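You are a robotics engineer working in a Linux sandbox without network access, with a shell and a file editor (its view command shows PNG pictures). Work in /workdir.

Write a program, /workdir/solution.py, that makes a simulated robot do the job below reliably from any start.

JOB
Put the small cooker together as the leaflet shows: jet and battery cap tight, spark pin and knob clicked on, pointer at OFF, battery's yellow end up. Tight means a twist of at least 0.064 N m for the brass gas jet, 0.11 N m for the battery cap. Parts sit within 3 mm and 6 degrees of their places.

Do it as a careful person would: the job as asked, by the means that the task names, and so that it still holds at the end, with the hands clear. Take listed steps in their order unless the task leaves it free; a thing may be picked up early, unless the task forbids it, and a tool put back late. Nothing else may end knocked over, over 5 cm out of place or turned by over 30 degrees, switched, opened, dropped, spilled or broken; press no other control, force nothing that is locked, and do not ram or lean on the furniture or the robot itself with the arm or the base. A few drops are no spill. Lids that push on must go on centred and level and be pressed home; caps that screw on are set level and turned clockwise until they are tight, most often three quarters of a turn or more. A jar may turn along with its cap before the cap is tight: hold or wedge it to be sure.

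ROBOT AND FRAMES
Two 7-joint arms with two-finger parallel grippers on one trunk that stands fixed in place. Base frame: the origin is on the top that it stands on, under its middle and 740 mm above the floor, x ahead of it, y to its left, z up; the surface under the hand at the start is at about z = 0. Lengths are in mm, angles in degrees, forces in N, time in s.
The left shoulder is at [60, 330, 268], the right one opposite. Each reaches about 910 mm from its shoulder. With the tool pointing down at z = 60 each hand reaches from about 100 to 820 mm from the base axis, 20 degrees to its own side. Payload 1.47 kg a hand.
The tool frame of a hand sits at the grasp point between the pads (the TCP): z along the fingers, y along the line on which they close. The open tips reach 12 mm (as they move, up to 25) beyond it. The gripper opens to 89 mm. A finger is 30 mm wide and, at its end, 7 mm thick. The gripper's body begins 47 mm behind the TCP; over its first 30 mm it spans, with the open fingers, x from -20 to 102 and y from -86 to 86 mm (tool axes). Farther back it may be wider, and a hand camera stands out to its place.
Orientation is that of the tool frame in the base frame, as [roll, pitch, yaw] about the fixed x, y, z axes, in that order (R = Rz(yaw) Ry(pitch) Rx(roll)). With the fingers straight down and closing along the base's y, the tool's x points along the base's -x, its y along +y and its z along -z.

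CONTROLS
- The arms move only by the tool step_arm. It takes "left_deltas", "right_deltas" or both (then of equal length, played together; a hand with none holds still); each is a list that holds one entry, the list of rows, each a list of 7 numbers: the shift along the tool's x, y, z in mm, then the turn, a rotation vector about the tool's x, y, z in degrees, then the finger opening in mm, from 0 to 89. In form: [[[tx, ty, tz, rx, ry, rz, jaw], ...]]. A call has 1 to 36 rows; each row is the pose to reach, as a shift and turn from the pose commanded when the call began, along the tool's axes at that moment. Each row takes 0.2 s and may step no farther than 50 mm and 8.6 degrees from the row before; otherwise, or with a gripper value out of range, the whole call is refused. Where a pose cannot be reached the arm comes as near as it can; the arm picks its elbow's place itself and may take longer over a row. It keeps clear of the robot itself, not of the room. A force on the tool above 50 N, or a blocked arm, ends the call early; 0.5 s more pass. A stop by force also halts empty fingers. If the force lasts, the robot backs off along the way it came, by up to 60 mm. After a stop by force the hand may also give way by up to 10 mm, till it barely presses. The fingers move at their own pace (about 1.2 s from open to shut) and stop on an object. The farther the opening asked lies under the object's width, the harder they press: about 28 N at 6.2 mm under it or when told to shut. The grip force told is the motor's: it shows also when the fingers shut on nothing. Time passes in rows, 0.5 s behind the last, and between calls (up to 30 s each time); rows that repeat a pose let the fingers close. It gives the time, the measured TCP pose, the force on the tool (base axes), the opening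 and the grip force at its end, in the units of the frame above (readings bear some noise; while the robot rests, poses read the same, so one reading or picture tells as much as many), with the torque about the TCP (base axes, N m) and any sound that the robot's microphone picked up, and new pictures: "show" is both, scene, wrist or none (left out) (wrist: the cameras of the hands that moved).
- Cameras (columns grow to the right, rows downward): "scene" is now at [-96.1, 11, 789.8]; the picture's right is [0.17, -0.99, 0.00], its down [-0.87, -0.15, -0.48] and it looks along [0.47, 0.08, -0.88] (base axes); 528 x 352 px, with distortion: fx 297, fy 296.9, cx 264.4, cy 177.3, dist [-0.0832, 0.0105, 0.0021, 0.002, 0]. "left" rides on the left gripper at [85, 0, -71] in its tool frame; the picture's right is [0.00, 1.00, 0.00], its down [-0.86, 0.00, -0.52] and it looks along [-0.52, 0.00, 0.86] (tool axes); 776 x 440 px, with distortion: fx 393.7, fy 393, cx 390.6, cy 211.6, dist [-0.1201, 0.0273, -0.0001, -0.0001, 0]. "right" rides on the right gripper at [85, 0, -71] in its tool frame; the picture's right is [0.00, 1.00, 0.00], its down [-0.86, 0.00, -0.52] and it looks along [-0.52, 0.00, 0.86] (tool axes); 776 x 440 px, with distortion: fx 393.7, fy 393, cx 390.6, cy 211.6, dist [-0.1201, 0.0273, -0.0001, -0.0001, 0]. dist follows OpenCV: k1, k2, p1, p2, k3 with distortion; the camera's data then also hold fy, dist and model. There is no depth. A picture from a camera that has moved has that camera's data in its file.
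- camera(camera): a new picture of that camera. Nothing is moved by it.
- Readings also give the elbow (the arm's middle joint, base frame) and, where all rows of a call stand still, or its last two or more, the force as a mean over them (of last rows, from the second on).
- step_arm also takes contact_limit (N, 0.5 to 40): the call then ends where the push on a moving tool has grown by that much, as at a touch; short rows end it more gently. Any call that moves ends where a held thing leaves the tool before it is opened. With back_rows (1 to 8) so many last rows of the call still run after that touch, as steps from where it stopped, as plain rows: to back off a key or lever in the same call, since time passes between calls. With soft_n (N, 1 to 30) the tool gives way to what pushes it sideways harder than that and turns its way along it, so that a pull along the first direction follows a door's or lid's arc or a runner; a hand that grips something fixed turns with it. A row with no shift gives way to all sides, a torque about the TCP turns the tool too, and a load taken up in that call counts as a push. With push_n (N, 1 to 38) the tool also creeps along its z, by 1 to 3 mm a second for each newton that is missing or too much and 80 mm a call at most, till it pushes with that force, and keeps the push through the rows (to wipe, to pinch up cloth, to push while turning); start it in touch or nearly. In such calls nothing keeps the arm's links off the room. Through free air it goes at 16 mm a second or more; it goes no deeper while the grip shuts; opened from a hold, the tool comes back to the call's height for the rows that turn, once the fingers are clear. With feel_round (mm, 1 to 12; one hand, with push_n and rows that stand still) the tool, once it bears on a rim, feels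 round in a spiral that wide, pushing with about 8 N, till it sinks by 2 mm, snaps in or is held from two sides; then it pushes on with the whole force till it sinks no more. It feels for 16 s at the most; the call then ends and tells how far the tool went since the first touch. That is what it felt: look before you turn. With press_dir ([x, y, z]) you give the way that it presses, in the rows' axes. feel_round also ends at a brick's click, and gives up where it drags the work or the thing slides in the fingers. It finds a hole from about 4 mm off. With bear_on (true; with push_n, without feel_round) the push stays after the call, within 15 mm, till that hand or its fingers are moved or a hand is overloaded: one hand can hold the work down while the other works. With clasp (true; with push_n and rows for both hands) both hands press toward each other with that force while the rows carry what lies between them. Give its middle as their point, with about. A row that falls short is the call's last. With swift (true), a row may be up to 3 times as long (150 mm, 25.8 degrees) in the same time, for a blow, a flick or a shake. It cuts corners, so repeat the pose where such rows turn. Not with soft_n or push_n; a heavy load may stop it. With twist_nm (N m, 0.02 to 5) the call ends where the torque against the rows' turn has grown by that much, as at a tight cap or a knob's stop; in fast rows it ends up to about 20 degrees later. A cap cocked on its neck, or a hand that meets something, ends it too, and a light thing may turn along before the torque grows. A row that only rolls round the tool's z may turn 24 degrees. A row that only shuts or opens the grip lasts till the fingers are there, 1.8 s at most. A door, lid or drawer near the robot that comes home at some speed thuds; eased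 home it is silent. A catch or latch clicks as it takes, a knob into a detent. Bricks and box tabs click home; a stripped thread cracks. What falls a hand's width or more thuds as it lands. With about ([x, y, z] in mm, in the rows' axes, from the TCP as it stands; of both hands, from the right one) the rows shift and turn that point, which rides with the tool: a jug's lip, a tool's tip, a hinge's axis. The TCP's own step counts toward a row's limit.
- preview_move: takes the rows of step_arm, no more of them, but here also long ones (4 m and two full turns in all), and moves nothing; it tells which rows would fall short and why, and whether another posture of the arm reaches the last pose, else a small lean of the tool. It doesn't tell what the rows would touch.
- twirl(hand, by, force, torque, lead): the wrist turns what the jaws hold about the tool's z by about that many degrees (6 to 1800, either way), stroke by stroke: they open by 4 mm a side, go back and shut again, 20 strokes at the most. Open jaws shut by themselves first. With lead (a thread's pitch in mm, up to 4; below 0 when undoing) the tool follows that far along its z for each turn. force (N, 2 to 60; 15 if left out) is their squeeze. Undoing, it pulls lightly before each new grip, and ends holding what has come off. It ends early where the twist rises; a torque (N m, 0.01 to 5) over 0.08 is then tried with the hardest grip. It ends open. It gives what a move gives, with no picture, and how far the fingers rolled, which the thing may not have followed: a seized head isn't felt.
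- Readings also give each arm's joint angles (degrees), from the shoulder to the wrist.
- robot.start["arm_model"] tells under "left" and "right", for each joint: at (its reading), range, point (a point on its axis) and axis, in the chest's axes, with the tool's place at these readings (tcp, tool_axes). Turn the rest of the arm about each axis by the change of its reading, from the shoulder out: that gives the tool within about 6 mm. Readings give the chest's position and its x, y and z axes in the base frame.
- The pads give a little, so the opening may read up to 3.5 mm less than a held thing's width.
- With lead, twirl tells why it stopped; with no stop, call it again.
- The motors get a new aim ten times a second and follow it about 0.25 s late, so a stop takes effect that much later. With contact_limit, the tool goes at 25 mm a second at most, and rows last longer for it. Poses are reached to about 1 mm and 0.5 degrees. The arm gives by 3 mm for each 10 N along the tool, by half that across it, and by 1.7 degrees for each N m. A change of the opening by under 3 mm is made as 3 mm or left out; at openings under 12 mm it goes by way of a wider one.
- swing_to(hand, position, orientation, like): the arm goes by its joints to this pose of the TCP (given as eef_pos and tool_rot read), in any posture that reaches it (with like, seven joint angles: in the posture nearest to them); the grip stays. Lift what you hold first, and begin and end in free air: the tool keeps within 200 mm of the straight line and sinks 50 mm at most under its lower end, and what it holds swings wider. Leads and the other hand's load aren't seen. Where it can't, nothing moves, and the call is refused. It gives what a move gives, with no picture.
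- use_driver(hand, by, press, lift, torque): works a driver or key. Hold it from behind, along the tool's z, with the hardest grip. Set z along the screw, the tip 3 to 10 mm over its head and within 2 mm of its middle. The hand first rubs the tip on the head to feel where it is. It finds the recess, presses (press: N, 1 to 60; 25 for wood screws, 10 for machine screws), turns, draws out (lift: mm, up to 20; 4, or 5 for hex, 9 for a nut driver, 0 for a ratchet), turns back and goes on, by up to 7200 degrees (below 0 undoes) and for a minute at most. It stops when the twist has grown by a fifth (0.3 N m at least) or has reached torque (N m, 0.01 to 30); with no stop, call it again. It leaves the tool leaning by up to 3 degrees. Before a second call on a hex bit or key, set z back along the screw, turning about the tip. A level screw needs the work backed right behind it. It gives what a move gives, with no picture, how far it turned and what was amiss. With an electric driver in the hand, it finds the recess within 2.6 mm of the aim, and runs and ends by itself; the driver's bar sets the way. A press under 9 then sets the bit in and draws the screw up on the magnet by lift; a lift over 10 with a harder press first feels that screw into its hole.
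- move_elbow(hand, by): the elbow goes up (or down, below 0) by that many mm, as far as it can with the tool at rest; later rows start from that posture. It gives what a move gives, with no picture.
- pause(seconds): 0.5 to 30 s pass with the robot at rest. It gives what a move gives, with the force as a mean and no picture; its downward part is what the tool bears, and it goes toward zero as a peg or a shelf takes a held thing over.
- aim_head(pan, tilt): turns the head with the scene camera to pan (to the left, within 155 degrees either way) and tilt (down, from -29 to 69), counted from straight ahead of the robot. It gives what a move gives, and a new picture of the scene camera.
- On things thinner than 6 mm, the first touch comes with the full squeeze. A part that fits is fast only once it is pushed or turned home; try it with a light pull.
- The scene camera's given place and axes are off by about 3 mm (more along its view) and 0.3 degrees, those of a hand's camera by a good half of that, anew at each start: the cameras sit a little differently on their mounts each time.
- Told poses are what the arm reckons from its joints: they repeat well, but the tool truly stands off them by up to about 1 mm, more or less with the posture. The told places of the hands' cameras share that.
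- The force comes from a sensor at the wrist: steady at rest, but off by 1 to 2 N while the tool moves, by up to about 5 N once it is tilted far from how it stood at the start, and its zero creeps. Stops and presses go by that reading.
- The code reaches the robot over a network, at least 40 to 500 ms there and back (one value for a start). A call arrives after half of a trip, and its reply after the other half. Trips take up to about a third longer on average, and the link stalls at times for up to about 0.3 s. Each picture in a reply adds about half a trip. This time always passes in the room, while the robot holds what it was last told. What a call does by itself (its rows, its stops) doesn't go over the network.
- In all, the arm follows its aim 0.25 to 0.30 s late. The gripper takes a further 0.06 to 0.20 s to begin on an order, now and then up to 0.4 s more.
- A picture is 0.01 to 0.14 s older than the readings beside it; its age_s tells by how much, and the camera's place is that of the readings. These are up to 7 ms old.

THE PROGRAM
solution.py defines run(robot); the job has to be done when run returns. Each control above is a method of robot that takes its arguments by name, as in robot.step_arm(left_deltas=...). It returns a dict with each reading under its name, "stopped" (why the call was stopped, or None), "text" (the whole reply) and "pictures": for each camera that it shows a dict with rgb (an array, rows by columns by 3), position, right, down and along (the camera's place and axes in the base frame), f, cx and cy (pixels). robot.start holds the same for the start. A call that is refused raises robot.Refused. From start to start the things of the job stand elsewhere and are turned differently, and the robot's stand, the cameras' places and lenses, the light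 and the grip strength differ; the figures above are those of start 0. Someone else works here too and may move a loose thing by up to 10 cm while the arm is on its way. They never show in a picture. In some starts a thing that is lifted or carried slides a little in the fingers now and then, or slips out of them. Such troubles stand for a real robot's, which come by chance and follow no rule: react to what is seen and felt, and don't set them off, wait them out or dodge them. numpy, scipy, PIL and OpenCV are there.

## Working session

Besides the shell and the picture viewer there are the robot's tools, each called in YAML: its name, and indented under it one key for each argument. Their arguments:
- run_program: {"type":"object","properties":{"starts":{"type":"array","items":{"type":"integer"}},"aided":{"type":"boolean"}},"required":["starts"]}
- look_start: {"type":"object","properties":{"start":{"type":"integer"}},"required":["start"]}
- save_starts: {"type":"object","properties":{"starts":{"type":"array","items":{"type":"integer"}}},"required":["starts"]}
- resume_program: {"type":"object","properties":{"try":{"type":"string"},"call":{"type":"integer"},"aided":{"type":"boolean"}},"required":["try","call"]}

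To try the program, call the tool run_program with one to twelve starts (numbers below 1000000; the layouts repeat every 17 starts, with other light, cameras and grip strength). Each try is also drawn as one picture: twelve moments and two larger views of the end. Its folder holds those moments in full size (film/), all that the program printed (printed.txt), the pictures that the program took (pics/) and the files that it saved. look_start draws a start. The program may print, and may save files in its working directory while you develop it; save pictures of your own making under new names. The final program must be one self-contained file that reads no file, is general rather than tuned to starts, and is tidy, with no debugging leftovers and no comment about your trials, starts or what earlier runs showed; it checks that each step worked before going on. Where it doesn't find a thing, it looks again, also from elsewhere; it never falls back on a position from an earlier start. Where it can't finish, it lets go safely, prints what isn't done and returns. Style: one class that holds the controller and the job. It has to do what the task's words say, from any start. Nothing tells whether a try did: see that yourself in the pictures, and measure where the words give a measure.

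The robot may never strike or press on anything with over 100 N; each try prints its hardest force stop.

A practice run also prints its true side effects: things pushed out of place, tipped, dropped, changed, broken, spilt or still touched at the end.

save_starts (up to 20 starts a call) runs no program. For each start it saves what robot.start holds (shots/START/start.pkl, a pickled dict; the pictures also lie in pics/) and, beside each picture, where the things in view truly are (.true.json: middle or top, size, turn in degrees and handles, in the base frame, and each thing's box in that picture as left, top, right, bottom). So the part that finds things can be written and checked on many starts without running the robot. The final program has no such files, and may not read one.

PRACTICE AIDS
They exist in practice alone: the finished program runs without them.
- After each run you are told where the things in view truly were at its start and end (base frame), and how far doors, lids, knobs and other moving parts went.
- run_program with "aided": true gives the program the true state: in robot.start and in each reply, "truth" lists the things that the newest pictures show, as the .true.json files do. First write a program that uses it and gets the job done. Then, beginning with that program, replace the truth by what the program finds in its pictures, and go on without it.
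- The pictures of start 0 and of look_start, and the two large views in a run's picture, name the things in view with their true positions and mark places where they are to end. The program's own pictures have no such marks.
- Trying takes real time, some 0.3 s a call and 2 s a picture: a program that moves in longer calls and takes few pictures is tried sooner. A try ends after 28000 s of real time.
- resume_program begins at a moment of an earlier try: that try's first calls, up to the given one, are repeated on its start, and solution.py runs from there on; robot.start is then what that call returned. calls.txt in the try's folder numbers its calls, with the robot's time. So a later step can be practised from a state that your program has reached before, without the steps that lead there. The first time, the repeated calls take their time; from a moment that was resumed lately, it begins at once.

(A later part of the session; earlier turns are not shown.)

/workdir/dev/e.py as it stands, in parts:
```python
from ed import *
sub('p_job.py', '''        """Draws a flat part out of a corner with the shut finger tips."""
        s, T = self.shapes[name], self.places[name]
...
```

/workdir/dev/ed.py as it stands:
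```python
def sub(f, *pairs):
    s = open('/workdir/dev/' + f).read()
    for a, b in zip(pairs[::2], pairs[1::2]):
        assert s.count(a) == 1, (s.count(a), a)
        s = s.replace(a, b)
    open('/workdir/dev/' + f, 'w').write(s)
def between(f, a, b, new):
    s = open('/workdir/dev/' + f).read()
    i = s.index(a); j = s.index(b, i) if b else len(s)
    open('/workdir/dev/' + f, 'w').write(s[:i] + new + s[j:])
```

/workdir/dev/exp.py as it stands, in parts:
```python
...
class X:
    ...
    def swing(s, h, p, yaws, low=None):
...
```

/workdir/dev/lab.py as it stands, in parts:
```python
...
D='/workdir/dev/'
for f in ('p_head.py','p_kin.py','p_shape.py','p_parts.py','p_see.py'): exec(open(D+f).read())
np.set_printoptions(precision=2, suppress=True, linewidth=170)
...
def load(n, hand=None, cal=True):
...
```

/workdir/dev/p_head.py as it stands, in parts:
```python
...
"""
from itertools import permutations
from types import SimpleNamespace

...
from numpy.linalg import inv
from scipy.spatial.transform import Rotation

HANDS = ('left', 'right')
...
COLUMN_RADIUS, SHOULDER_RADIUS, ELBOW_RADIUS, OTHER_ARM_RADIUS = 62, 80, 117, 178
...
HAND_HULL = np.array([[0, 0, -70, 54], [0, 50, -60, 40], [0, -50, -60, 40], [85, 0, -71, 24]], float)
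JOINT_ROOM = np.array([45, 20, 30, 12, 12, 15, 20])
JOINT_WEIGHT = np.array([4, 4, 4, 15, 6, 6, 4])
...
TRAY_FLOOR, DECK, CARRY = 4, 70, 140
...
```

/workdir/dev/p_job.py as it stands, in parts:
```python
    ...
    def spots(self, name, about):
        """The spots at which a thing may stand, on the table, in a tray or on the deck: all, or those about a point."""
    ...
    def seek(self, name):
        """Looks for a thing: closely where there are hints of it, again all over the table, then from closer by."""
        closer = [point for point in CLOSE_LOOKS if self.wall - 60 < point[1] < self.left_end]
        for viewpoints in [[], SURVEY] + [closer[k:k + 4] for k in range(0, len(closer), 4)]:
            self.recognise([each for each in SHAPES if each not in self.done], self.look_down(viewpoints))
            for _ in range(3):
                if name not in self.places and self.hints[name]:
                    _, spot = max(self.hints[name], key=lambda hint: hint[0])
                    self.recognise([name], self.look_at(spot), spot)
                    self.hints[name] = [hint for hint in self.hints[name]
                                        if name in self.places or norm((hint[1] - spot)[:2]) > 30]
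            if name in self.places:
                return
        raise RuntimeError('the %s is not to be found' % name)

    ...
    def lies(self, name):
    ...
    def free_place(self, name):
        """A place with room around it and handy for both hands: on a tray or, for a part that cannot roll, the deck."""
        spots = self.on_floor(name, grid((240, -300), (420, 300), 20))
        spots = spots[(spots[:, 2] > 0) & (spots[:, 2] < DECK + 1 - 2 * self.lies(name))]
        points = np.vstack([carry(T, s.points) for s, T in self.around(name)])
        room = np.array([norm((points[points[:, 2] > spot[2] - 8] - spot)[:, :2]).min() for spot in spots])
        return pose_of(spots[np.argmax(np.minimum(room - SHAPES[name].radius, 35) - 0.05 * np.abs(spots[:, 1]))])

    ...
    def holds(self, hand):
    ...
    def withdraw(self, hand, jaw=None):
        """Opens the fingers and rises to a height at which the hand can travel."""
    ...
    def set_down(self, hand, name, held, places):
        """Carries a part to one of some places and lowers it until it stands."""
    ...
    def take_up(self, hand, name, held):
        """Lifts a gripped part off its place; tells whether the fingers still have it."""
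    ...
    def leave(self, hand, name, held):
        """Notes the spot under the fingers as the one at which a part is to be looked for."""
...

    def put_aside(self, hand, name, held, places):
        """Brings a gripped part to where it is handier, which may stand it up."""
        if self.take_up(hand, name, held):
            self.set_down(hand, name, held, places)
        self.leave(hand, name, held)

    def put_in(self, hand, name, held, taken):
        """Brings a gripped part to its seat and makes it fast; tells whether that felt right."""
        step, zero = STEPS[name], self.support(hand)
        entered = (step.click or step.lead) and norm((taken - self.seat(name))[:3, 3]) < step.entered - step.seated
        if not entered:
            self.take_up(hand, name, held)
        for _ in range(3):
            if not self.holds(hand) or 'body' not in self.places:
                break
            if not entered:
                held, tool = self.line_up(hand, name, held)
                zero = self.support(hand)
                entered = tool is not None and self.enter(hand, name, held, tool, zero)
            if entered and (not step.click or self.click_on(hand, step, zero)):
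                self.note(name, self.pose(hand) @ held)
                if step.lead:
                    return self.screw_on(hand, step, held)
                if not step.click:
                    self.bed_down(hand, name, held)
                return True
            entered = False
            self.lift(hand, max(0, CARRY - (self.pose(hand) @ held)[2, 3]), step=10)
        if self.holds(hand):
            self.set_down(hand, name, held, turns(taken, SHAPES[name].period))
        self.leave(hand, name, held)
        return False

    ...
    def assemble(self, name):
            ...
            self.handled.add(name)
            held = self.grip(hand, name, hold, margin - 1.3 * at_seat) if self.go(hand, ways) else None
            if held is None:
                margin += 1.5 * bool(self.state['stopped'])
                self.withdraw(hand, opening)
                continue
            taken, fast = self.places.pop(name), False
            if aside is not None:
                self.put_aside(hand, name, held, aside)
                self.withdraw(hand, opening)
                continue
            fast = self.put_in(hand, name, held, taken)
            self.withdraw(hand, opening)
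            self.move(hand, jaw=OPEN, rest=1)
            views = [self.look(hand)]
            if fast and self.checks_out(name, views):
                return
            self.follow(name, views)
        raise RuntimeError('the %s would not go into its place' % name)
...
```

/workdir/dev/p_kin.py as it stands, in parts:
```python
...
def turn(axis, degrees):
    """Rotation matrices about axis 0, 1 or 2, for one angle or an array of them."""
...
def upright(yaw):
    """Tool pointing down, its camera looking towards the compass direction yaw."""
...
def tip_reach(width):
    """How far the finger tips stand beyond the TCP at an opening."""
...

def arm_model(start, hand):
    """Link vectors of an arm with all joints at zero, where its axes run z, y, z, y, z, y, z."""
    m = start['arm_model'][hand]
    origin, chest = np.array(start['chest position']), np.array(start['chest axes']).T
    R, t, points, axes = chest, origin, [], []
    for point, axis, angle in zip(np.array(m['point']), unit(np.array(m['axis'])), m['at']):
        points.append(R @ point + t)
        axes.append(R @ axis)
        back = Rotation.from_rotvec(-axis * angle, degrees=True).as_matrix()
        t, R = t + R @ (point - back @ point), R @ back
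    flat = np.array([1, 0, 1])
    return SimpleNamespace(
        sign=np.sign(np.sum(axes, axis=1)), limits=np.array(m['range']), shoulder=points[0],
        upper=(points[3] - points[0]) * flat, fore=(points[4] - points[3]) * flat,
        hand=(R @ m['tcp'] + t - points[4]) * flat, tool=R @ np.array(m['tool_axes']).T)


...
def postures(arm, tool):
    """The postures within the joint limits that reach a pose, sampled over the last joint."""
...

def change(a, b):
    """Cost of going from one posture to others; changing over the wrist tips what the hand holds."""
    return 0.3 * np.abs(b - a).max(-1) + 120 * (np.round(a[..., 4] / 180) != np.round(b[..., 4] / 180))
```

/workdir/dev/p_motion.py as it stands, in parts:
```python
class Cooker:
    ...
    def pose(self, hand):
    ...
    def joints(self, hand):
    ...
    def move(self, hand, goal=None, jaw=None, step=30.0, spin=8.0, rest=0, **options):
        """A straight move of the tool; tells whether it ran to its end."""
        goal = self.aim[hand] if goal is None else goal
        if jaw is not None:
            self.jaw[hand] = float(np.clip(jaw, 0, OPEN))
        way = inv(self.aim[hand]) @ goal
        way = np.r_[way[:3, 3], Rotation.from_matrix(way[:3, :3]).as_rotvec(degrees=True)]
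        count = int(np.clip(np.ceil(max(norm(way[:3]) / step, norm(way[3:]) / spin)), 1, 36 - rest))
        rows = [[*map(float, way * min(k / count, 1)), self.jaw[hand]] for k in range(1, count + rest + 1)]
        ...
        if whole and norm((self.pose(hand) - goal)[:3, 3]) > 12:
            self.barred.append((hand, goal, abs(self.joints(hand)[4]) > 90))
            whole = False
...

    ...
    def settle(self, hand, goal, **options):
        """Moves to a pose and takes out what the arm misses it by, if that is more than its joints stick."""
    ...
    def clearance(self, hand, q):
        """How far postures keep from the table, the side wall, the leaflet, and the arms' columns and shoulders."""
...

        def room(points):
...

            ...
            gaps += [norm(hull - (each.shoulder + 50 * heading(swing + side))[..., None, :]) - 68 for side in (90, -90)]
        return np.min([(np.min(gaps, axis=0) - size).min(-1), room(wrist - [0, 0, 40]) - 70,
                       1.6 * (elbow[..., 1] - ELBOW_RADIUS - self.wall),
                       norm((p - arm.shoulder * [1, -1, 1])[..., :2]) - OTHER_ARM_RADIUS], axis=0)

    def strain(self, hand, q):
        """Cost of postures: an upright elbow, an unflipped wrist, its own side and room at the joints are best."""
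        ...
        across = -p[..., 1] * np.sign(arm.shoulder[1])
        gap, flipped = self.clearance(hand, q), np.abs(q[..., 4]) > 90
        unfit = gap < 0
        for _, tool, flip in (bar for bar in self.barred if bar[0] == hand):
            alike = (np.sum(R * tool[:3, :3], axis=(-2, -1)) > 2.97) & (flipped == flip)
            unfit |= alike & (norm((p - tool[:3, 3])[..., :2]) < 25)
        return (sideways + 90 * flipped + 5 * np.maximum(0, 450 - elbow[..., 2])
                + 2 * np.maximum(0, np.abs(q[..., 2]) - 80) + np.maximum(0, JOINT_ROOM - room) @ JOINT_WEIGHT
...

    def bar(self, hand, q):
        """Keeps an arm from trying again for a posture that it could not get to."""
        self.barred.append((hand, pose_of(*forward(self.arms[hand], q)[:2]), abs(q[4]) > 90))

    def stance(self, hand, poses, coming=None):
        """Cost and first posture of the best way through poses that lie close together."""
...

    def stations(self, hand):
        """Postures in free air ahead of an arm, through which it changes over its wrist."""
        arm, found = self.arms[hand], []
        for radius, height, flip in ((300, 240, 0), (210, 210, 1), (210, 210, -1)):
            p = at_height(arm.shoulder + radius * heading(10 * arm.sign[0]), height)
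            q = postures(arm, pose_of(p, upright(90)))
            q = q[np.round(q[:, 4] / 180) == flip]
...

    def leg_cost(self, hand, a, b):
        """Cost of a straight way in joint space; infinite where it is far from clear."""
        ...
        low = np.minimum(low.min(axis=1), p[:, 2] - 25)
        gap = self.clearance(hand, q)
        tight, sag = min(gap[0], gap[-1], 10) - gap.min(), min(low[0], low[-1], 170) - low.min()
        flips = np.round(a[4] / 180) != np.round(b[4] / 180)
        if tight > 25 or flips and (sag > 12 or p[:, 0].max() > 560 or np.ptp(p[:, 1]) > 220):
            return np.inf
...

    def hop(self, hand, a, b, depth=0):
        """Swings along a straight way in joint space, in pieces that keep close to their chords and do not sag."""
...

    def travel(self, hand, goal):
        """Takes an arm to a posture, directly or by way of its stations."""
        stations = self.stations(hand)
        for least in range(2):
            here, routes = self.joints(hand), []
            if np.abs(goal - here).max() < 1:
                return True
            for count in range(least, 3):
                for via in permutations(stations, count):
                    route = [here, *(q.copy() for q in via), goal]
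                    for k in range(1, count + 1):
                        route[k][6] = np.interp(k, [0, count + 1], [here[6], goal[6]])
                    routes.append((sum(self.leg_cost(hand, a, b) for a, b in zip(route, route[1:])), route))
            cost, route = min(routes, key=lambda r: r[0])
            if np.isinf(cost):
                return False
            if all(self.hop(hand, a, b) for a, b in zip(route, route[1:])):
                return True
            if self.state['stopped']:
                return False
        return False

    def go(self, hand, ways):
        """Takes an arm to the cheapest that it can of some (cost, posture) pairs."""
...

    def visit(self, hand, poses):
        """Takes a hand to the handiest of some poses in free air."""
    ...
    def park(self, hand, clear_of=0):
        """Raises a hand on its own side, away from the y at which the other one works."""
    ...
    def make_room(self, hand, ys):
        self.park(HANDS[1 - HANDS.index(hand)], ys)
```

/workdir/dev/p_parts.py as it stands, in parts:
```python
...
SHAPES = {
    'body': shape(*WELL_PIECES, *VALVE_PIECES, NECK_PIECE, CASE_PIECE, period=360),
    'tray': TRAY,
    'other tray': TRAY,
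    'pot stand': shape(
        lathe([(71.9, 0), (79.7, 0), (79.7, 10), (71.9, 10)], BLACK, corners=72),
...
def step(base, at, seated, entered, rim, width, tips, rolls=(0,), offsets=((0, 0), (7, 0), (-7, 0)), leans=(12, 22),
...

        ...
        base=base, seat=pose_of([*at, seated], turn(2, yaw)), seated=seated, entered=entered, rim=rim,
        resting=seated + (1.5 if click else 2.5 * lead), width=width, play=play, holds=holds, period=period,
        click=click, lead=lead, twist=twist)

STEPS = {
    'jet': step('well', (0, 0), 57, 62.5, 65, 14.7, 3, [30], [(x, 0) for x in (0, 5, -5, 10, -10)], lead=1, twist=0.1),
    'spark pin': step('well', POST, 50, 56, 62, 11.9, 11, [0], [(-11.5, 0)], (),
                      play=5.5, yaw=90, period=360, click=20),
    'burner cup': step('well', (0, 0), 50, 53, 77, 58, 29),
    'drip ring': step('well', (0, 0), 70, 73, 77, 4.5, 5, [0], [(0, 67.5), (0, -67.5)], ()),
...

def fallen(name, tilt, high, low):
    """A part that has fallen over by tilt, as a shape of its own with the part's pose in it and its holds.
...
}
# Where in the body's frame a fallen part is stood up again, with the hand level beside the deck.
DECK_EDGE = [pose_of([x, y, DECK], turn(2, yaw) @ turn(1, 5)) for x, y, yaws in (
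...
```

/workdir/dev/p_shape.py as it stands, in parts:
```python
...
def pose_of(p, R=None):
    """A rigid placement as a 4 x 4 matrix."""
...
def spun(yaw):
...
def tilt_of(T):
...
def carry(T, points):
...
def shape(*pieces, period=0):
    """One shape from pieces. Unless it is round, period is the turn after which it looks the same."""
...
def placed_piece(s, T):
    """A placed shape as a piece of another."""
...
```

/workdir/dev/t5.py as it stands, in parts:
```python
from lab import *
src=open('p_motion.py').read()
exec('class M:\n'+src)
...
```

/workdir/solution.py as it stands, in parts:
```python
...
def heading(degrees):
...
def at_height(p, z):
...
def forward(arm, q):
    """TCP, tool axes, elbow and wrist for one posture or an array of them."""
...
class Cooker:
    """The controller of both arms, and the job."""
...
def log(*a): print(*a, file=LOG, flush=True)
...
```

```bash
cd /workdir/dev; cat > t46.py <<'E'
import sys,pickle,glob,time,os,re
src=open('/workdir/solution.py').read().split('# ======== development')[0]; exec(src)
np.set_printoptions(precision=0,suppress=True)
def cooker(pk):
    n,sv=pickle.load(open(pk,'rb')); c=Cooker.__new__(Cooker); vars(c).update(sv); c.barred=[]; return c
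for d in sorted(sum((glob.glob('/workdir/runs/%s_start*'%r) for r in sys.argv[1:]),[])):
    if not os.path.exists(d+'/state_jet.pkl'): continue
    c=cooker(d+'/state_jet.pkl'); prev=None; gaps=[]; step=''
    for l in open(d+'/log.txt'):
        if l.startswith('STEP'): step=l[5:].split(' call')[0]
        m=re.match(r'\s+#(\d+) t\d+ r swing.*\[([-\d ]+)\]',l)
        if m:
            q=np.array(m[2].split(),float)
            if prev is not None and step:
                g=forward(c.arms['right'],np.linspace(prev,q,21))[2][:,1].min()-c.wall
                gaps.append((round(g),int(m[1]),step,'STOP' in l))
            prev=q
    print(d[-12:],int(d.split('start')[1])%17,'wall',c.wall,sorted(gaps)[:5])
E
python3 t46.py 038 040 047; grep -h "swing.*STOP" ../runs/035_start[25]/log.txt | sed 's/  */ /g' | cut -c1-220
```

```text
038_start102 0 wall -578.4179521820255 [(137, 276, 'collar', False), (137, 279, 'collar', False), (137, 285, 'collar', False), (141, 108, 'jet', False), (142, 291, 'collar', False)]
038_start104 2 wall -628.6759254331289 [(230, 282, 'knob', False), (230, 293, 'knob', False), (234, 295, 'knob', False), (234, 296, 'knob', False), (245, 297, 'knob', False)]
038_start105 3 wall -776.7093502785797 [(318, 275, 'knob', False), (318, 293, 'battery', False), (362, 253, 'collar', False), (362, 265, 'knob', False), (378, 177, 'drip ring', False)]
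038_start106 4 wall -578 [(165, 258, 'knob', False), (166, 269, 'knob', False), (175, 235, 'collar', False), (175, 246, 'collar', False), (223, 331, 'battery cap', False)]
038_start107 5 wall -530 [(140, 291, 'collar', False), (140, 301, 'collar', False), (147, 207, 'drip ring', False), (147, 217, 'drip ring', False), (149, 123, 'jet', False)]
038_start108 6 wall -476 [(120, 350, 'battery cap', False), (128, 96, 'jet', False), (129, 174, 'burner cup', False), (136, 86, 'jet', False), (140, 328, 'battery', False)]
038_start109 7 wall -578 [(138, 257, 'collar', False), (138, 267, 'collar', False), (153, 336, 'knob', False), (154, 326, 'knob', False), (160, 279, 'knob', False)]
038_start111 9 wall -476 [(117, 154, 'burner cup', False), (130, 127, 'spark pin', False), (134, 153, 'burner cup', False), (140, 322, 'battery', False), (140, 332, 'battery', False)]
038_start114 12 wall -578 [(182, 163, 'drip ring', False), (182, 173, 'drip ring', False), (200, 327, 'battery cap', False), (206, 356, 'pot stand', False), (210, 315, 'battery', False)]
038_start115 13 wall -777.2216177319845 [(250, 321, 'battery', False), (250, 337, 'battery cap', False), (250, 347, 'battery cap', False), (250, 366, 'pot stand', False), (283, 265, 'collar', False)]
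038_start117 15 wall -577.991021460014 [(172, 121, 'jet', False), (172, 297, 'collar', False), (172, 307, 'collar', False), (176, 370, 'battery', False), (176, 382, 'battery cap', False)]
038_start118 16 wall -677.8006738323786 [(231, 390, 'battery', False), (231, 402, 'battery cap', False), (253, 292, 'collar', False), (253, 295, 'collar', False), (269, 322, 'collar', False)]
040_start120 1 wall -526 [(128, 317, 'collar', False), (138, 306, 'collar', False), (155, 349, 'knob', False), (156, 388, 'battery cap', False), (156, 398, 'battery cap', False)]
040_start127 8 wall -628.0402219853313 [(220, 307, 'collar', False), (220, 333, 'knob', False), (252, 376, 'battery', False), (252, 388, 'battery cap', False), (256, 162, 'burner cup', False)]
040_start129 10 wall -776.6546179022595 [(347, 140, 'spark pin', False), (347, 157, 'burner cup', False), (348, 238, 'crown', False), (348, 250, 'collar', False), (354, 108, 'jet', False)]
040_start130 11 wall -777.1445483676845 [(364, 290, 'knob', False), (364, 307, 'battery', False), (390, 268, 'collar', False), (390, 280, 'knob', False), (395, 205, 'flame ring', False)]
040_start133 14 wall -478 [(131, 107, 'jet', False), (134, 333, 'battery cap', False), (135, 127, 'spark pin', False), (135, 137, 'spark pin', False), (139, 181, 'drip ring', False)]
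040_start136 0 wall -576.1102942416757 [(134, 262, 'collar', False), (134, 265, 'collar', False), (134, 271, 'collar', False), (152, 259, 'collar', False), (154, 274, 'collar', False)]
040_start139 3 wall -776.6363473831072 [(326, 285, 'knob', False), (326, 302, 'battery', False), (359, 263, 'collar', False), (359, 275, 'knob', False), (377, 177, 'drip ring', False)]
040_start140 4 wall -578 [(168, 266, 'knob', False), (171, 276, 'knob', False), (175, 244, 'collar', False), (175, 254, 'collar', False), (224, 90, 'jet', False)]
040_start142 6 wall -478 [(115, 337, 'battery cap', False), (116, 325, 'battery cap', False), (127, 356, 'pot stand', False), (129, 336, 'battery cap', False), (130, 97, 'jet', False)]
040_start143 7 wall -578 [(138, 229, 'collar', False), (138, 239, 'collar', False), (154, 251, 'knob', False), (154, 261, 'knob', False), (194, 301, 'battery cap', False)]
040_start148 12 wall -578 [(199, 331, 'battery cap', False), (205, 361, 'pot stand', False), (210, 319, 'battery', False), (214, 342, 'battery cap', False), (223, 165, 'drip ring', False)]
040_start152 16 wall -676.5612788615312 [(239, 310, 'battery', False), (239, 322, 'battery cap', False), (282, 276, 'knob', False), (282, 278, 'knob', False), (283, 280, 'knob', False)]
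047_start204 0 wall -578.2721029447197 [(135, 472, 'knob', False), (135, 482, 'knob', False), (136, 387, 'collar', False), (136, 390, 'collar', False), (137, 396, 'collar', False)]
047_start206 2 wall -630.1654274472708 [(229, 1164, 'knob', False), (229, 1166, 'knob', False), (230, 1138, 'knob', False), (230, 1153, 'knob', False), (244, 507, 'flame ring', False)]
047_start210 6 wall -478 [(102, 245, 'jet', True), (102, 250, 'jet', False), (113, 160, 'jet', True), (113, 163, 'jet', False), (116, 109, 'jet', False)]
047_start212 8 wall -628.3746758123359 [(171, 1114, 'knob', False), (171, 1117, 'knob', False), (180, 1157, 'knob', False), (180, 1159, 'knob', False), (181, 1162, 'knob', False)]
047_start214 10 wall -776.6718623034556 [(348, 136, 'jet', False), (348, 159, 'spark pin', False), (348, 362, 'crown', False), (348, 376, 'collar', False), (356, 190, 'spark pin', False)]
047_start216 12 wall -576 [(133, 1405, 'battery cap', False), (133, 1411, 'battery cap', False), (144, 1251, 'collar', False), (144, 1262, 'collar', False), (145, 419, 'burner cup', False)]
047_start218 14 wall -476 [(116, 267, 'burner cup', False), (119, 273, 'burner cup', False), (127, 344, 'drip ring', False), (128, 175, 'burner cup', False), (129, 407, 'flame ring', False)]
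 #491 t823 r swing [ 249.4 -372.5 114.3] yaw149 tilt5 F [ 1. -0.6 0.6] Tz0.01 w88.8 STOP earm on something outside); the commanded pose is now the measured one [ 47 -104 -59 175 -65 106 72]
 #492 t824 r swing [ 246.8 -369.8 114.8] yaw148 tilt5 F [ 1. -0.8 0.4] Tz0.01 w88.8 STOP hand): the arm was blocked; the commanded pose is now the measured one [ 47 -104 -58 175 -64 105 73]
 #493 t825 r swing [ 244.6 -368.6 114. ] yaw147 tilt4 F [ 1. -0.9 0.3] Tz0.01 w88.8 STOP hand): the arm was blocked; the commanded pose is now the measured one [ 47 -103 -58 175 -64 105 74]
 #113 t232 r swing [ 285.9 -261.3 164.9] yaw-82 tilt20 F [ 0. -0.1 -0.2] Tz0.00 w16.9 STOP hand): the arm was blocked; the commanded pose is now the measured one [ 25 -61 8 175 -13 56 -65]
```

```bash
cd /workdir/dev; cat > /tmp/e1.py <<'E'
exec(open('/workdir/dev/ed.py').read())
sub('p_head.py', 'from itertools import permutations\n', '',
'from scipy.spatial', 'from scipy.sparse.csgraph import dijkstra\nfrom scipy.spatial')
sub('p_motion.py',
'''        return np.min([(np.min(gaps, axis=0) - size).min(-1), room(wrist - [0, 0, 40]) - 70,
                       1.6 * (elbow[..., 1] - ELBOW_RADIUS - self.wall),
''','''        beside = elbow[..., 1] - ELBOW_RADIUS - self.wall
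        return np.min([(np.min(gaps, axis=0) - size).min(-1), room(wrist - [0, 0, 40]) - 70, 1.6 * beside, 15 * beside,
''',
'''        """Postures in free air ahead of an arm, through which it changes over its wrist."""
        arm, found = self.arms[hand], []
        for radius, height, flip in ((300, 240, 0), (210, 210, 1), (210, 210, -1)):
            p = at_height(arm.shoulder + radius * heading(10 * arm.sign[0]), height)
''','''        """Postures in free air ahead of an arm, through which it keeps off the wall or changes over its wrist."""
        arm, found = self.arms[hand], []
        for radius, inward, height, flip in STATIONS:
            p = at_height(arm.shoulder + radius * heading(inward * arm.sign[0]), height)
''')
between('p_motion.py','    def travel(self','    def go(self','''    def travel(self, hand, goal):
        """Takes an arm to a posture, directly or by way of its stations, unless it would find no way back."""
        stations = self.stations(hand)
        if min(self.leg_cost(hand, goal, np.r_[q[:6], goal[6]]) for q in stations) > 600:
            return False
        for directly in (True, False):
            here = self.joints(hand)
            if np.abs(goal - here).max() < 1:
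                return True
            stops = [here, goal] + [np.r_[q[:6], roll] for q in stations for roll in np.linspace(here[6], goal[6], 3)]
            costs = np.full((len(stops), len(stops)), np.inf)
            for i, j in list(combinations(range(len(stops)), 2))[not directly:]:
                costs[i, j] = self.leg_cost(hand, stops[i], stops[j])
            at, onward = 0, dijkstra(costs, directed=False, indices=1, return_predecessors=True)[1]
            while onward[at] >= 0 and self.hop(hand, stops[at], stops[onward[at]]):
                at = onward[at]
            if onward[at] < 0 or self.state['stopped']:
                return at == 1
        return False

''')
sub('p_head.py','from types import','from itertools import combinations\nfrom types import',
'JOINT_ROOM =','''# Way stations of an arm: distance and inward bearing from its shoulder, height, and the flip of its wrist.
STATIONS = ((300, 10, 240, 0), (430, 20, 240, 0), (210, 10, 210, 1), (210, 10, 210, -1))
JOINT_ROOM =''')
E
python3 /tmp/e1.py; ./mk final; cat > t47.py <<'E'
import sys,pickle,glob,time,os,re
src=open('/workdir/solution.py').read().split('# ======== development')[0]; exec(src)
np.set_printoptions(precision=0,suppress=True)
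def cooker(pk):
    n,sv=pickle.load(open(pk,'rb')); c=Cooker.__new__(Cooker); vars(c).update(sv); c.barred=[]; return c
if __name__=='__main__':
  c=cooker('/workdir/runs/047_start210/state_jet.pkl')
  for wall in (-478,-530,-580):
    c.wall=wall
    for inward in (-5,0,5,10):
        STATIONS=((300,inward,240,0),(430,20,240,0),(210,inward,210,1),(210,inward,210,-1))
        S=c.stations('right')
        print(wall,inward,[np.round(q[:6]).astype(int).tolist() for q in S])
        for k in (1,2,3):
            print('    ',k,np.array([c.leg_cost('right',np.r_[S[0][:6],r],np.r_[S[k][:6],r]) for r in range(-170,171,34)]), 'elbow %.0f'%(forward(c.arms['right'],np.linspace(S[0],S[k],20))[2][:,1].min()-wall))
E
python3 t47.py
```

```text
-478 -5 [[-7, -35, 2, 146, 1, 69], [28, -8, -8, 124, -1, 64], [26, -22, -23, 140, 170, -61], [-50, -25, 33, 141, -165, -62]]
     1 [75. 75. 75. 75. 75. 75. 75. 75. 75. 75. 75.] elbow 134
     2 [209. 209. 209. 209. 209. 209. 209. 209. 209. 209. 209.] elbow 102
     3 [ inf  inf 696. 255. 678.  inf  inf  inf  inf  inf  inf] elbow 165
-478 0 [[0, -35, 0, 146, 0, 69], [28, -8, -8, 124, -1, 64], [27, -21, -20, 140, 172, -60], [-32, -22, 24, 140, -170, -61]]
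     1 [68. 68. 68. 68. 68. 68. 68. 68. 68. 68. 68.] elbow 130
     2 [212. 212. 212. 212. 212. 212. 212. 212. 212. 212. 212.] elbow 105
     3 [210. 210. 210. 210. 210. 210. 210. 210. 444. 341. 210.] elbow 148
-478 5 [[1, -35, 3, 146, 2, 69], [28, -8, -8, 124, -1, 64], [34, -22, -21, 140, 171, -61], [-26, -22, 23, 140, -170, -61]]
     1 [67. 67. 67. 67. 67. 67. 67. 67. 67. 67. 67.] elbow 131
     2 [209. 209. 209. 209. 209. 209. 209. 209. 209. 209. 209.] elbow 97
     3 [213. 213. 213. 213. 213. 213. 213. 213. 213. 213. 213.] elbow 149
-478 10 [[2, -35, 7, 146, 4, 69], [28, -8, -8, 124, -1, 64], [41, -22, -23, 140, 170, -61], [-19, -22, 21, 140, -171, -61]]
     1 [67. 67. 67. 67. 67. 67. 67. 67. 67. 67. 67.] elbow 132
     2 [206. 206. 206. 206. 206. 206. 206. 206. 206. 206. 206.] elbow 90
     3 [215. 215. 215. 215. 215. 215. 215. 215. 215. 215. 215.] elbow 150
-530 -5 [[-7, -35, 2, 146, 1, 69], [28, -8, -8, 124, -1, 64], [26, -22, -23, 140, 170, -61], [-39, -23, 25, 140, -169, -61]]
     1 [75. 75. 75. 75. 75. 75. 75. 75. 75. 75. 75.] elbow 186
     2 [312. 608. 506. 731.  inf 759. 561. 569. 288. 209. 209.] elbow 154
     3 [210. 210. 210. 210. 210. 210. 210. 210. 210. 210. 210.] elbow 217
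-530 0 [[0, -35, 0, 146, 0, 69], [28, -8, -8, 124, -1, 64], [32, -22, -24, 140, 170, -61], [-32, -22, 24, 140, -170, -61]]
     1 [68. 68. 68. 68. 68. 68. 68. 68. 68. 68. 68.] elbow 182
     2 [210. 210. 210. 210. 210. 210. 210. 210. 210. 210. 210.] elbow 146
     3 [210. 210. 210. 210. 210. 210. 210. 210. 210. 210. 210.] elbow 200
-530 5 [[7, -35, -2, 146, -1, 69], [28, -8, -8, 124, -1, 64], [39, -23, -25, 140, 169, -61], [-26, -22, 23, 140, -170, -61]]
     1 [67. 67. 67. 67. 67. 67. 67. 67. 67. 67. 67.] elbow 177
     2 [210. 210. 210. 210. 210. 210. 210. 210. 210. 210. 210.] elbow 139
     3 [209. 209. 209. 209. 209. 209. 209. 209. 209. 209. 209.] elbow 183
-530 10 [[8, -35, 2, 146, 1, 69], [28, -8, -8, 124, -1, 64], [41, -22, -23, 140, 170, -61], [-19, -22, 21, 140, -171, -61]]
     1 [67. 67. 67. 67. 67. 67. 67. 67. 67. 67. 67.] elbow 178
     2 [209. 209. 209. 209. 209. 209. 209. 209. 209. 209. 209.] elbow 142
     3 [212. 212. 212. 212. 212. 212. 212. 212. 212. 212. 212.] elbow 184
-580 -5 [[-7, -35, 2, 146, 1, 69], [28, -8, -8, 124, -1, 64], [26, -22, -23, 140, 170, -61], [-39, -23, 25, 140, -169, -61]]
     1 [75. 75. 75. 75. 75. 75. 75. 75. 75. 75. 75.] elbow 236
     2 [209. 209. 209. 209. 209. 209. 209. 209. 209. 209. 209.] elbow 204
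     3 [210. 210. 210. 210. 210. 210. 210. 210. 210. 210. 210.] elbow 267
-580 0 [[0, -35, 0, 146, 0, 69], [28, -8, -8, 124, -1, 64], [32, -22, -24, 140, 170, -61], [-32, -22, 24, 140, -170, -61]]
     1 [68. 68. 68. 68. 68. 68. 68. 68. 68. 68. 68.] elbow 232
     2 [210. 210. 210. 210. 210. 210. 210. 210. 210. 210. 210.] elbow 196
     3 [210. 210. 210. 210. 210. 210. 210. 210. 210. 210. 210.] elbow 250
-580 5 [[7, -35, -2, 146, -1, 69], [28, -8, -8, 124, -1, 64], [39, -23, -25, 140, 169, -61], [-26, -22, 23, 140, -170, -61]]
     1 [67. 67. 67. 67. 67. 67. 67. 67. 67. 67. 67.] elbow 227
     2 [210. 210. 210. 210. 210. 210. 210. 210. 210. 210. 210.] elbow 189
     3 [209. 209. 209. 209. 209. 209. 209. 209. 209. 209. 209.] elbow 233
-580 10 [[8, -35, 2, 146, 1, 69], [28, -8, -8, 124, -1, 64], [46, -23, -27, 140, 168, -61], [-19, -22, 21, 140, -171, -61]]
     1 [67. 67. 67. 67. 67. 67. 67. 67. 67. 67. 67.] elbow 228
     2 [207. 207. 207. 207. 207. 207. 207. 207. 207. 207. 207.] elbow 182
     3 [212. 212. 212. 212. 212. 212. 212. 212. 212. 212. 212.] elbow 234
```

```bash
cd /workdir/dev; cat > t48.py <<'E'
exec(open('t47.py').read().split("if __name__")[0])
c=cooker('/workdir/runs/047_start210/state_jet.pkl'); c.wall=-478
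for rad,h in ((210,210),(190,210),(240,210),(210,240)):
  for inward in (-20,-10,0):
    STATIONS=((300,5,240,0),(430,20,240,0),(rad,inward,h,1))
    S=c.stations('right'); k=2
    print(rad,h,inward,np.round(S[2]),'%.0f'%c.strain('right',S[2]),np.array([c.leg_cost('right',np.r_[S[0][:6],r],np.r_[S[k][:6],r]) for r in range(-170,171,34)]), 'elbow %.0f'%(forward(c.arms['right'],np.linspace(S[0],S[k],20))[2][:,1].min()-c.wall))
E
python3 t48.py; grep -h " r swing" ../runs/0{38,40}_*/log.txt | awk -F'[][]' '{n=split($(NF-1),a," "); if (a[5]>90 || a[5]<-90) print $2, "|", $(NF-1)}' | head; echo left; grep -h " l swing" ../runs/0{38,40}_*/log.txt | awk -F'[][]' '{n=split($(NF-1),a," "); if (a[5]>90) p++; if(a[5]<-90) m++} END{print p,m,NR}'
```

```text
210 210 -20 [ 11. -22. -23. 140. 170. -61. -96.] 8136 [inf inf inf inf inf inf inf inf inf inf inf] elbow 116
210 210 -10 [ 19. -22. -21. 140. 171. -61. -87.] 18898 [inf inf inf inf inf inf inf inf inf inf inf] elbow 110
210 210 0 [ 27. -21. -20. 140. 172. -60. -78.] 38003 [210. 210. 210. 210. 210. 210. 210. 210. 210. 210. 210.] elbow 105
190 210 -20 [  6. -26. -18. 144. 171. -61. -96.] 7551 [inf inf inf inf inf inf inf inf inf inf inf] elbow 122
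190 210 -10 [ 15. -26. -17. 143. 172. -61. -87.] 12111 [inf inf inf inf inf inf inf inf inf inf inf] elbow 113
190 210 0 [ 28. -26. -20. 144. 170. -62. -75.] 114788 [208. 208. 208. 208. 208. 208. 208. 208. 208. 208. 208.] elbow 93
240 210 -20 [ 13. -16. -27. 135. 172. -60. -99.] 9139 [inf inf inf inf inf inf inf inf inf inf inf] elbow 117
240 210 -10 [ 28. -17. -31. 135. 170. -60. -87.] 33854 [inf inf inf inf inf inf inf inf inf inf inf] elbow 106
240 210 0 [ 35. -16. -29. 135. 171. -60. -78.] 33084 [inf inf inf inf inf inf inf inf inf inf inf] elbow 105
210 240 -20 [ 10. -24. -21. 136. 171. -66. -96.] 8140 [inf inf inf inf inf inf inf inf inf inf inf] elbow 116
210 240 -10 [ 18. -23. -20. 136. 171. -66. -87.] 21562 [inf inf inf inf inf inf inf inf inf inf inf] elbow 109
210 240 0 [ 32. -24. -23. 136. 170. -66. -75.] 127023 [208. 208. 208. 208. 208. 208. 208. 208. 208. 208. 208.] elbow 91
 234.2 -259.3  179.2 |  -22  -28   31  148 -163  -57  139
 421.  -163.4  250.4 |  -27  -34   31  148 -117  -28  119
 487.  -178.1  315.7 |  -21  -34   27  146 -100  -12  118
 238.4 -297.2  179.2 |   40  -26  -21  149  169  -56 -137
 443.5 -341.2  240.3 |   31  -28  -14  147  130  -24 -126
 504.4 -309.2  301.2 |   32  -29  -17  144  118  -11 -130
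 496.9 -171.8  325.4 |  -10  -27   15  144 -102  -13   65
 429.  -164.5  266.1 |  -12  -25   16  142 -128  -28   77
 267.1 -292.9  209.9 |  -21  -22   23  140 -170  -61   90
320.8 -85.1 235.  |   37    8   -3  108 -167  -66  119
left
41 53 826
```

```bash
cd /workdir/dev; cat > /tmp/e1.py <<'E'
exec(open('/workdir/dev/ed.py').read())
sub('p_head.py','((300, 10, 240, 0), (430, 20, 240, 0), (210, 10, 210, 1), (210, 10, 210, -1))','((300, 5, 240, 0), (430, 20, 240, 0), (210, 5, 210, 1), (210, 5, 210, -1))')
between('p_motion.py','    def stations(self','    def leg_cost','''    def stations(self, hand, rolls):
        """Clear postures ahead of an arm, through which it keeps off the wall or flips its wrist."""
        arm, found = self.arms[hand], []
        for radius, inward, height, flip in STATIONS:
            q = postures(arm, pose_of(at_height(arm.shoulder + radius * heading(inward * arm.sign[0]), height),
                                      upright(90)))
            q = q[flip_of(q) == flip]
            found += [np.r_[q[self.strain(hand, q).argmin(), :6], roll] for roll in rolls]
        return [q for q in found if self.clearance(hand, q) > 0]

''')
sub('p_motion.py',
'''        stations = self.stations(hand)
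        if min(self.leg_cost(hand, goal, np.r_[q[:6], goal[6]]) for q in stations) > 600:
''','''        if all(self.leg_cost(hand, goal, q) > 600 for q in self.stations(hand, goal[6:])):
''',
"stops = [here, goal] + [np.r_[q[:6], roll] for q in stations for roll in np.linspace(here[6], goal[6], 3)]",
"stops = [here, goal] + self.stations(hand, np.linspace(here[6], goal[6], 3))",
"self.barred.append((hand, goal, abs(self.joints(hand)[4]) > 90))","self.barred.append((hand, goal, flip_of(self.joints(hand))))",
"gap, flipped = self.clearance(hand, q), np.abs(q[..., 4]) > 90\n","gap = self.clearance(hand, q)\n",
"(flipped == flip)","(flip_of(q) == flip)",
"90 * flipped +","90 * np.abs(flip_of(q)) +",
"abs(q[4]) > 90))","flip_of(q)))",
'''        flips = np.round(a[4] / 180) != np.round(b[4] / 180)
        if tight > 25 or flips and (''','''        if tight > 25 or flip_of(a) != flip_of(b) and (''')
sub('p_kin.py','''def change(a, b):
    """Cost of going from one posture to others; changing over the wrist tips what the hand holds."""
    return 0.3 * np.abs(b - a).max(-1) + 120 * (np.round(a[..., 4] / 180) != np.round(b[..., 4] / 180))''',
'''def flip_of(q):
    """To which side the wrist is flipped over in postures: -1, 0 or 1."""
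    return np.round(q[..., 4] / 180)


def change(a, b):
    """Cost of going from one posture to others; flipping the wrist tips what the hand holds."""
    return 0.3 * np.abs(b - a).max(-1) + 120 * (flip_of(a) != flip_of(b))''')
sub('p_job.py',"_, spot = max(self.hints[name], key=lambda hint: hint[0])","_, spot = max(self.hints[name], key=lambda hint: hint[0] + 0.12 * (hint[1][2] > 2))",
'''"""Looks for a thing: closely where there are hints of it, again all over the table, then from closer by."""''',
'''"""Looks for a thing: where there are hints of it, trays first; again all over the table; then from closer."""''')
E
python3 /tmp/e1.py; ./mk final; cat > t49.py <<'E'
exec(open('t47.py').read().split("if __name__")[0])
from multiprocessing import Pool
def one(d):
    if not os.path.exists(d+'/state_jet.pkl'): return ''
    c=cooker(d+'/state_jet.pkl'); prev={}; out=[]; step=''; lines=open(d+'/log.txt').read().split('\n'); hops=[]; n=0; via=0; t=time.time()
    c.hop=lambda hand,a,b: hops.append(b) or True
    c.state=dict(c.state,stopped=None)
    for l,nx in zip(lines,lines[1:]):
        if l.startswith('STEP'): step=l[5:].split(' call')[0]
        m=re.match(r'\s+#(\d+) t\d+ (.) swing.*\[([-\d ]+)\]',l)
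        if m and not re.match(r'\s+(#\d+ t\d+ %s swing|refused)'%m[2],nx):
            q=np.array(m[3].split(),float); h='left' if m[2]=='l' else 'right'
            if h in prev:
                c.state[h+'_joint angles']=prev[h]; hops.clear(); n+=1
                ok=c.travel(h,q); via+=len(hops)>1
                if not ok: out.append('   %s #%s %s %s -> %s back %.0f'%(step,m[1],h,prev[h],q,min(c.leg_cost(h,q,s) for s in c.stations(h,q[6:]))))
            prev[h]=q
    return '\n'.join(['%s wall %.0f n %d via %d %.2fs'%(d[-12:],c.wall,n,via,(time.time()-t)/n)]+out)
if __name__=='__main__':
    for t in Pool(2).map(one,sorted(sum((glob.glob('/workdir/runs/%s_start*'%r) for r in sys.argv[1:]),[]))): print(t)
E
python3 t49.py 038 040 047
```

```text
038_start102 wall -578 n 68 via 2 0.05s
038_start104 wall -629 n 55 via 4 0.05s
038_start105 wall -777 n 55 via 1 0.05s
038_start106 wall -578 n 56 via 0 0.05s
038_start107 wall -530 n 70 via 0 0.05s
038_start108 wall -476 n 56 via 3 0.04s
038_start109 wall -578 n 58 via 2 0.05s
038_start111 wall -476 n 58 via 3 0.04s
038_start114 wall -578 n 55 via 6 0.05s
038_start115 wall -777 n 57 via 2 0.05s
038_start117 wall -578 n 69 via 3 0.05s
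    #83 right [ -95.  -71.   -2.  172.   -2.   79. -140.] -> [-131.  -71.   -3.  172.   -2.   79.   93.] back inf
038_start118 wall -678 n 63 via 3 0.05s
040_start120 wall -526 n 63 via 6 0.04s
040_start127 wall -628 n 60 via 7 0.04s
040_start129 wall -777 n 62 via 0 0.05s
040_start130 wall -777 n 59 via 3 0.05s
040_start133 wall -478 n 60 via 2 0.04s
040_start136 wall -576 n 64 via 3 0.05s
040_start139 wall -777 n 58 via 1 0.05s
040_start140 wall -578 n 58 via 0 0.05s
040_start142 wall -478 n 56 via 4 0.04s
040_start143 wall -578 n 54 via 0 0.05s
040_start148 wall -578 n 55 via 5 0.05s
040_start152 wall -677 n 56 via 2 0.05s
047_start204 wall -578 n 94 via 6 0.05s
047_start206 wall -630 n 343 via 6 0.05s
   burner cup #266 right [ -2.  12.   6. 109. -12.  89. 162.] -> [-115.  -65.   -2.  170.   -2.   76.   19.] back inf

047_start210 wall -478 n 367 via 9 0.04s
047_start212 wall -628 n 307 via 28 0.05s
047_start214 wall -777 n 88 via 4 0.05s
047_start216 wall -576 n 274 via 15 0.05s
047_start218 wall -476 n 191 via 4 0.04s
```

```bash
cd /workdir/dev; cat > /tmp/e1.py <<'E'
exec(open('/workdir/dev/ed.py').read())
between('p_parts.py','def fallen(','# Where in the body','''def fallen(name, tilt):
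    """A part that has fallen over by tilt, as a shape of its own with the part's pose in it."""
    s, T = SHAPES[name], pose_of([0, 0, 0], turn(1, tilt))
    T[:3, 3] = -at_height(carry(T, s.middle), carry(T, s.points)[:, 2].min())
    form = shape(placed_piece(s, T), period=360 * (tilt < 180))
    form.part, form.holds = T, []
    return form


def lying(name, tilt, high, low):
    """A part that lies on its side, with its holds.

    The fingers take it at some heights along its axis: the high ones let it be stood up, the low ones only moved,
    as does a hold by its ends."""
    form, length = fallen(name, tilt), SHAPES[name].height

    def holds(along, width, yaw, aside=0):
        x, _, z = carry(form.part, np.array([0, 0, along]))
        return [inv(pose_of([x, aside, max(2, z - 8) + tip_reach(width)], upright(way))) for way in (yaw, yaw + 180)]

    form.holds, form.other_holds = ([(8 * abs(along - high[0]), hold) for along in heights
                                     for hold in holds(along, STEPS[name].width, 0)] for heights in (high, low))
    if tilt == 90:
        form.other_holds += [(300 + 8 * abs(y), hold) for y in (0, 11, -11)
                             for hold in holds(length / 2, length, 90, y)]
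    return form


def upturned(name, tips):
    """A part that stands on its head. It is held as usual, but with the finger tips at that height."""
    form = fallen(name, 180)
    form.other_holds = [(cost, hold @ pose_of([0, 0, STEPS[name].tips - tips])) for cost, hold in STEPS[name].holds]
    return form


FALLEN = {
    'jet': [lying('jet', 90, [17.5], [6, -5])],
    'spark pin': [lying('spark pin', 90, [20, 28, 36], [12, 4, -5])],
    'burner cup': [upturned('burner cup', 3)] + [lying('burner cup', tilt, [35, 43, 27], []) for tilt in (67.5, 84)],
    'flame ring': [upturned('flame ring', 4)],
    'crown': [upturned('crown', 2.5)],
    'battery': [lying('battery', 90, [28, 19, 38, 48], [10, 0])],
    'battery cap': [upturned('battery cap', 14), lying('battery cap', 90, [18, 25], [10, 0])],
}
# Where one hand passes an upturned part to the other.
MEETING = (360, 0, 260)
''')
sub('p_parts.py',"# Where in the body's frame a fallen part is stood up again","# Where in the body's frame a lying part is stood up again",
"width=width, play=play, holds=holds, period=period,\n        click=click,","width=width, tips=tips, play=play, holds=holds,\n        period=period, click=click,")
sub('p_kin.py','def arm_model(','''def other_hand(hand):
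    return HANDS[1 - HANDS.index(hand)]


def arm_model(''')
sub('p_motion.py','self.park(HANDS[1 - HANDS.index(hand)], ys)','self.park(other_hand(hand), ys)')
between('p_job.py','    def put_aside(','    def put_in(','''    def hand_over(self, hand, name, held):
        """Passes an upturned part to the other hand, face to face; gives the hand that has it then, and its hold."""
        other, hold = other_hand(hand), STEPS[name].holds[0][1]
        facing = pose_of(MEETING, turn(0, 90 * np.sign(self.arms[hand].shoulder[1])))
        self.make_room(hand, MEETING[1])
        if not self.visit(hand, [facing @ spun(roll) for roll in range(0, 360, 45)]) or not self.holds(hand):
            return hand, held
        part = self.pose(hand) @ held @ self.shapes[name].part
        tools, back = [part @ spun(roll) @ inv(hold) for roll in (90, -90)], pose_of([0, 0, -110])
        if self.visit(other, [tool @ back for tool in tools]):
            tool = min(tools, key=lambda tool: np.abs(tool @ back - self.aim[other]).sum())
            self.move(other, jaw=self.held_width + 16, rest=1)
            if self.settle(other, tool, step=5, contact_limit=5):
                self.move(other, jaw=0, rest=2)
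            if self.holds(other):
                hand, other, held, self.shapes[name] = other, hand, hold, SHAPES[name]
            self.move(other, jaw=self.held_width + 16, rest=1)
            self.move(other, self.aim[other] @ back, step=15)
        return hand, held

    def put_aside(self, hand, name, held, places):
        """Brings a gripped part to where it is handier, which may stand it up; gives the hand that has it then."""
        if self.take_up(hand, name, held):
            if self.lies(name) and tilt_of(self.shapes[name].part) > 170:
                hand, held = self.hand_over(hand, name, held)
            self.set_down(hand, name, held, places)
        self.leave(hand, name, held)
        return hand

''')
sub('p_job.py','''                self.put_aside(hand, name, held, aside)
                self.withdraw(hand, opening)
''','''                self.withdraw(self.put_aside(hand, name, held, aside), opening)
''',
"spots = spots[(spots[:, 2] > 0) & (spots[:, 2] < DECK + 1 - 2 * self.lies(name))]",
"spots = spots[np.isin(spots[:, 2], [TRAY_FLOOR] if self.lies(name) else [TRAY_FLOOR, DECK])]",
'''"""A place with room around it and handy for both hands: on a tray or, for a part that cannot roll, the deck."""''',
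'''"""A place with room around it and handy for both hands: on a tray or, for a part that stands, the deck."""''')
E
python3 /tmp/e1.py; ./mk final; cat > t50.py <<'E'
exec(open('t47.py').read().split("if __name__")[0])
c=cooker('/workdir/runs/047_start210/state_jet.pkl')
for wall in (-478,-700):
  c.wall=wall
  for M in ((360,0,260),(400,0,260),(330,0,300)):
    for hand in HANDS:
        facing=pose_of(M,turn(0,90*np.sign(c.arms[hand].shoulder[1])))
        print(wall,M,hand,facing[:3,2])
        for back in (0,110):
            r=[c.stance(hand,[facing@spun(roll)@pose_of([0,0,-back])]) for roll in range(0,360,45)]
            print('   ',np.array([min(k,9999) for k,_ in r]), min(r,key=lambda x:x[0])[1])
E
python3 t50.py
```

```text
-478 (360, 0, 260) left [ 0. -1.  0.]
    [ 91.  91.  91. 136.  91.  91.  91.  91.] [  1.  -7.  17. 153. 106.  82. -57.]
    [35. 35. 35. 87. 34. 34. 34. 34.] [-55. -14.  48. 155.  89. 103.  78.]
-478 (360, 0, 260) right [0. 1. 0.]
    [ 91.  91.  91.  91.  91. 136.  91.  91.] [  1.  -7.  17. 153. 106.  82. -12.]
    [37. 36. 35. 35. 35. 87. 36. 36.] [-56. -14.  48. 155.  89. 103. 123.]
-478 (400, 0, 260) left [ 0. -1.  0.]
    [130. 130. 130. 134. 130. 130. 130. 130.] [-73. -12.  87. 146. 108.  92. -99.]
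    [ 99.  99.  99. 163.  99.  99.  99.  99.] [ 79. -18. -82. 148.  78.  77. -99.]
-478 (400, 0, 260) right [0. 1. 0.]
    [131. 131. 131. 131. 131. 135. 131. 131.] [-74. -12.  87. 146. 108.  92. -54.]
    [199. 199. 199. 200. 200. 263. 199. 199.] [-95. -37.  84. 148. 102. 127. -99.]
-478 (330, 0, 300) left [ 0. -1.  0.]
    [ 94.  94.  95. 108.  95.  95.  95.  95.] [ 34. -20. -13. 158. 104.  72. -96.]
    [ 37.  37.  37. 198.  37.  37.  37.  37.] [ 40. -32. -43. 162.  76.  73. -90.]
-478 (330, 0, 300) right [0. 1. 0.]
    [107. 107. 147. 107. 107. 107. 107. 107.] [ 10.  16.   6. 148. -75. -84. 105.]
    [ 46.  45.  45.  45.  45. 249.  45.  46.] [ -5. -23.  -2. 161.  85.  94. 132.]
-700 (360, 0, 260) left [ 0. -1.  0.]
    [ 91.  91.  91. 136.  91.  91.  91.  91.] [  1.  -7.  17. 153. 106.  82. -57.]
    [35. 35. 35. 87. 34. 34. 34. 34.] [-55. -14.  48. 155.  89. 103.  78.]
-700 (360, 0, 260) right [0. 1. 0.]
    [ 91.  91.  91.  91.  91. 136.  91.  91.] [  1.  -7.  17. 153. 106.  82. -12.]
    [37. 36. 35. 35. 35. 87. 36. 36.] [-56. -14.  48. 155.  89. 103. 123.]
-700 (400, 0, 260) left [ 0. -1.  0.]
    [130. 130. 130. 134. 130. 130. 130. 130.] [-73. -12.  87. 146. 108.  92. -99.]
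    [ 99.  99.  99. 163.  99.  99.  99.  99.] [ 79. -18. -82. 148.  78.  77. -99.]
-700 (400, 0, 260) right [0. 1. 0.]
    [131. 131. 131. 131. 131. 135. 131. 131.] [-74. -12.  87. 146. 108.  92. -54.]
    [ 99. 100. 100. 100. 100. 164. 100. 100.] [ 80. -18. -82. 148.  78.  77. -54.]
-700 (330, 0, 300) left [ 0. -1.  0.]
    [ 94.  94.  95. 108.  95.  95.  95.  95.] [ 34. -20. -13. 158. 104.  72. -96.]
    [ 37.  37.  37. 198.  37.  37.  37.  37.] [ 40. -32. -43. 162.  76.  73. -90.]
-700 (330, 0, 300) right [0. 1. 0.]
    [ 95.  95.  95.  95.  95. 107.  95.  95.] [ 34. -20. -12. 158. 104.  72. -51.]
    [ 37.  37.  37.  37.  37. 198.  37.  37.] [ 40. -32. -43. 162.  76.  73. -45.]
```

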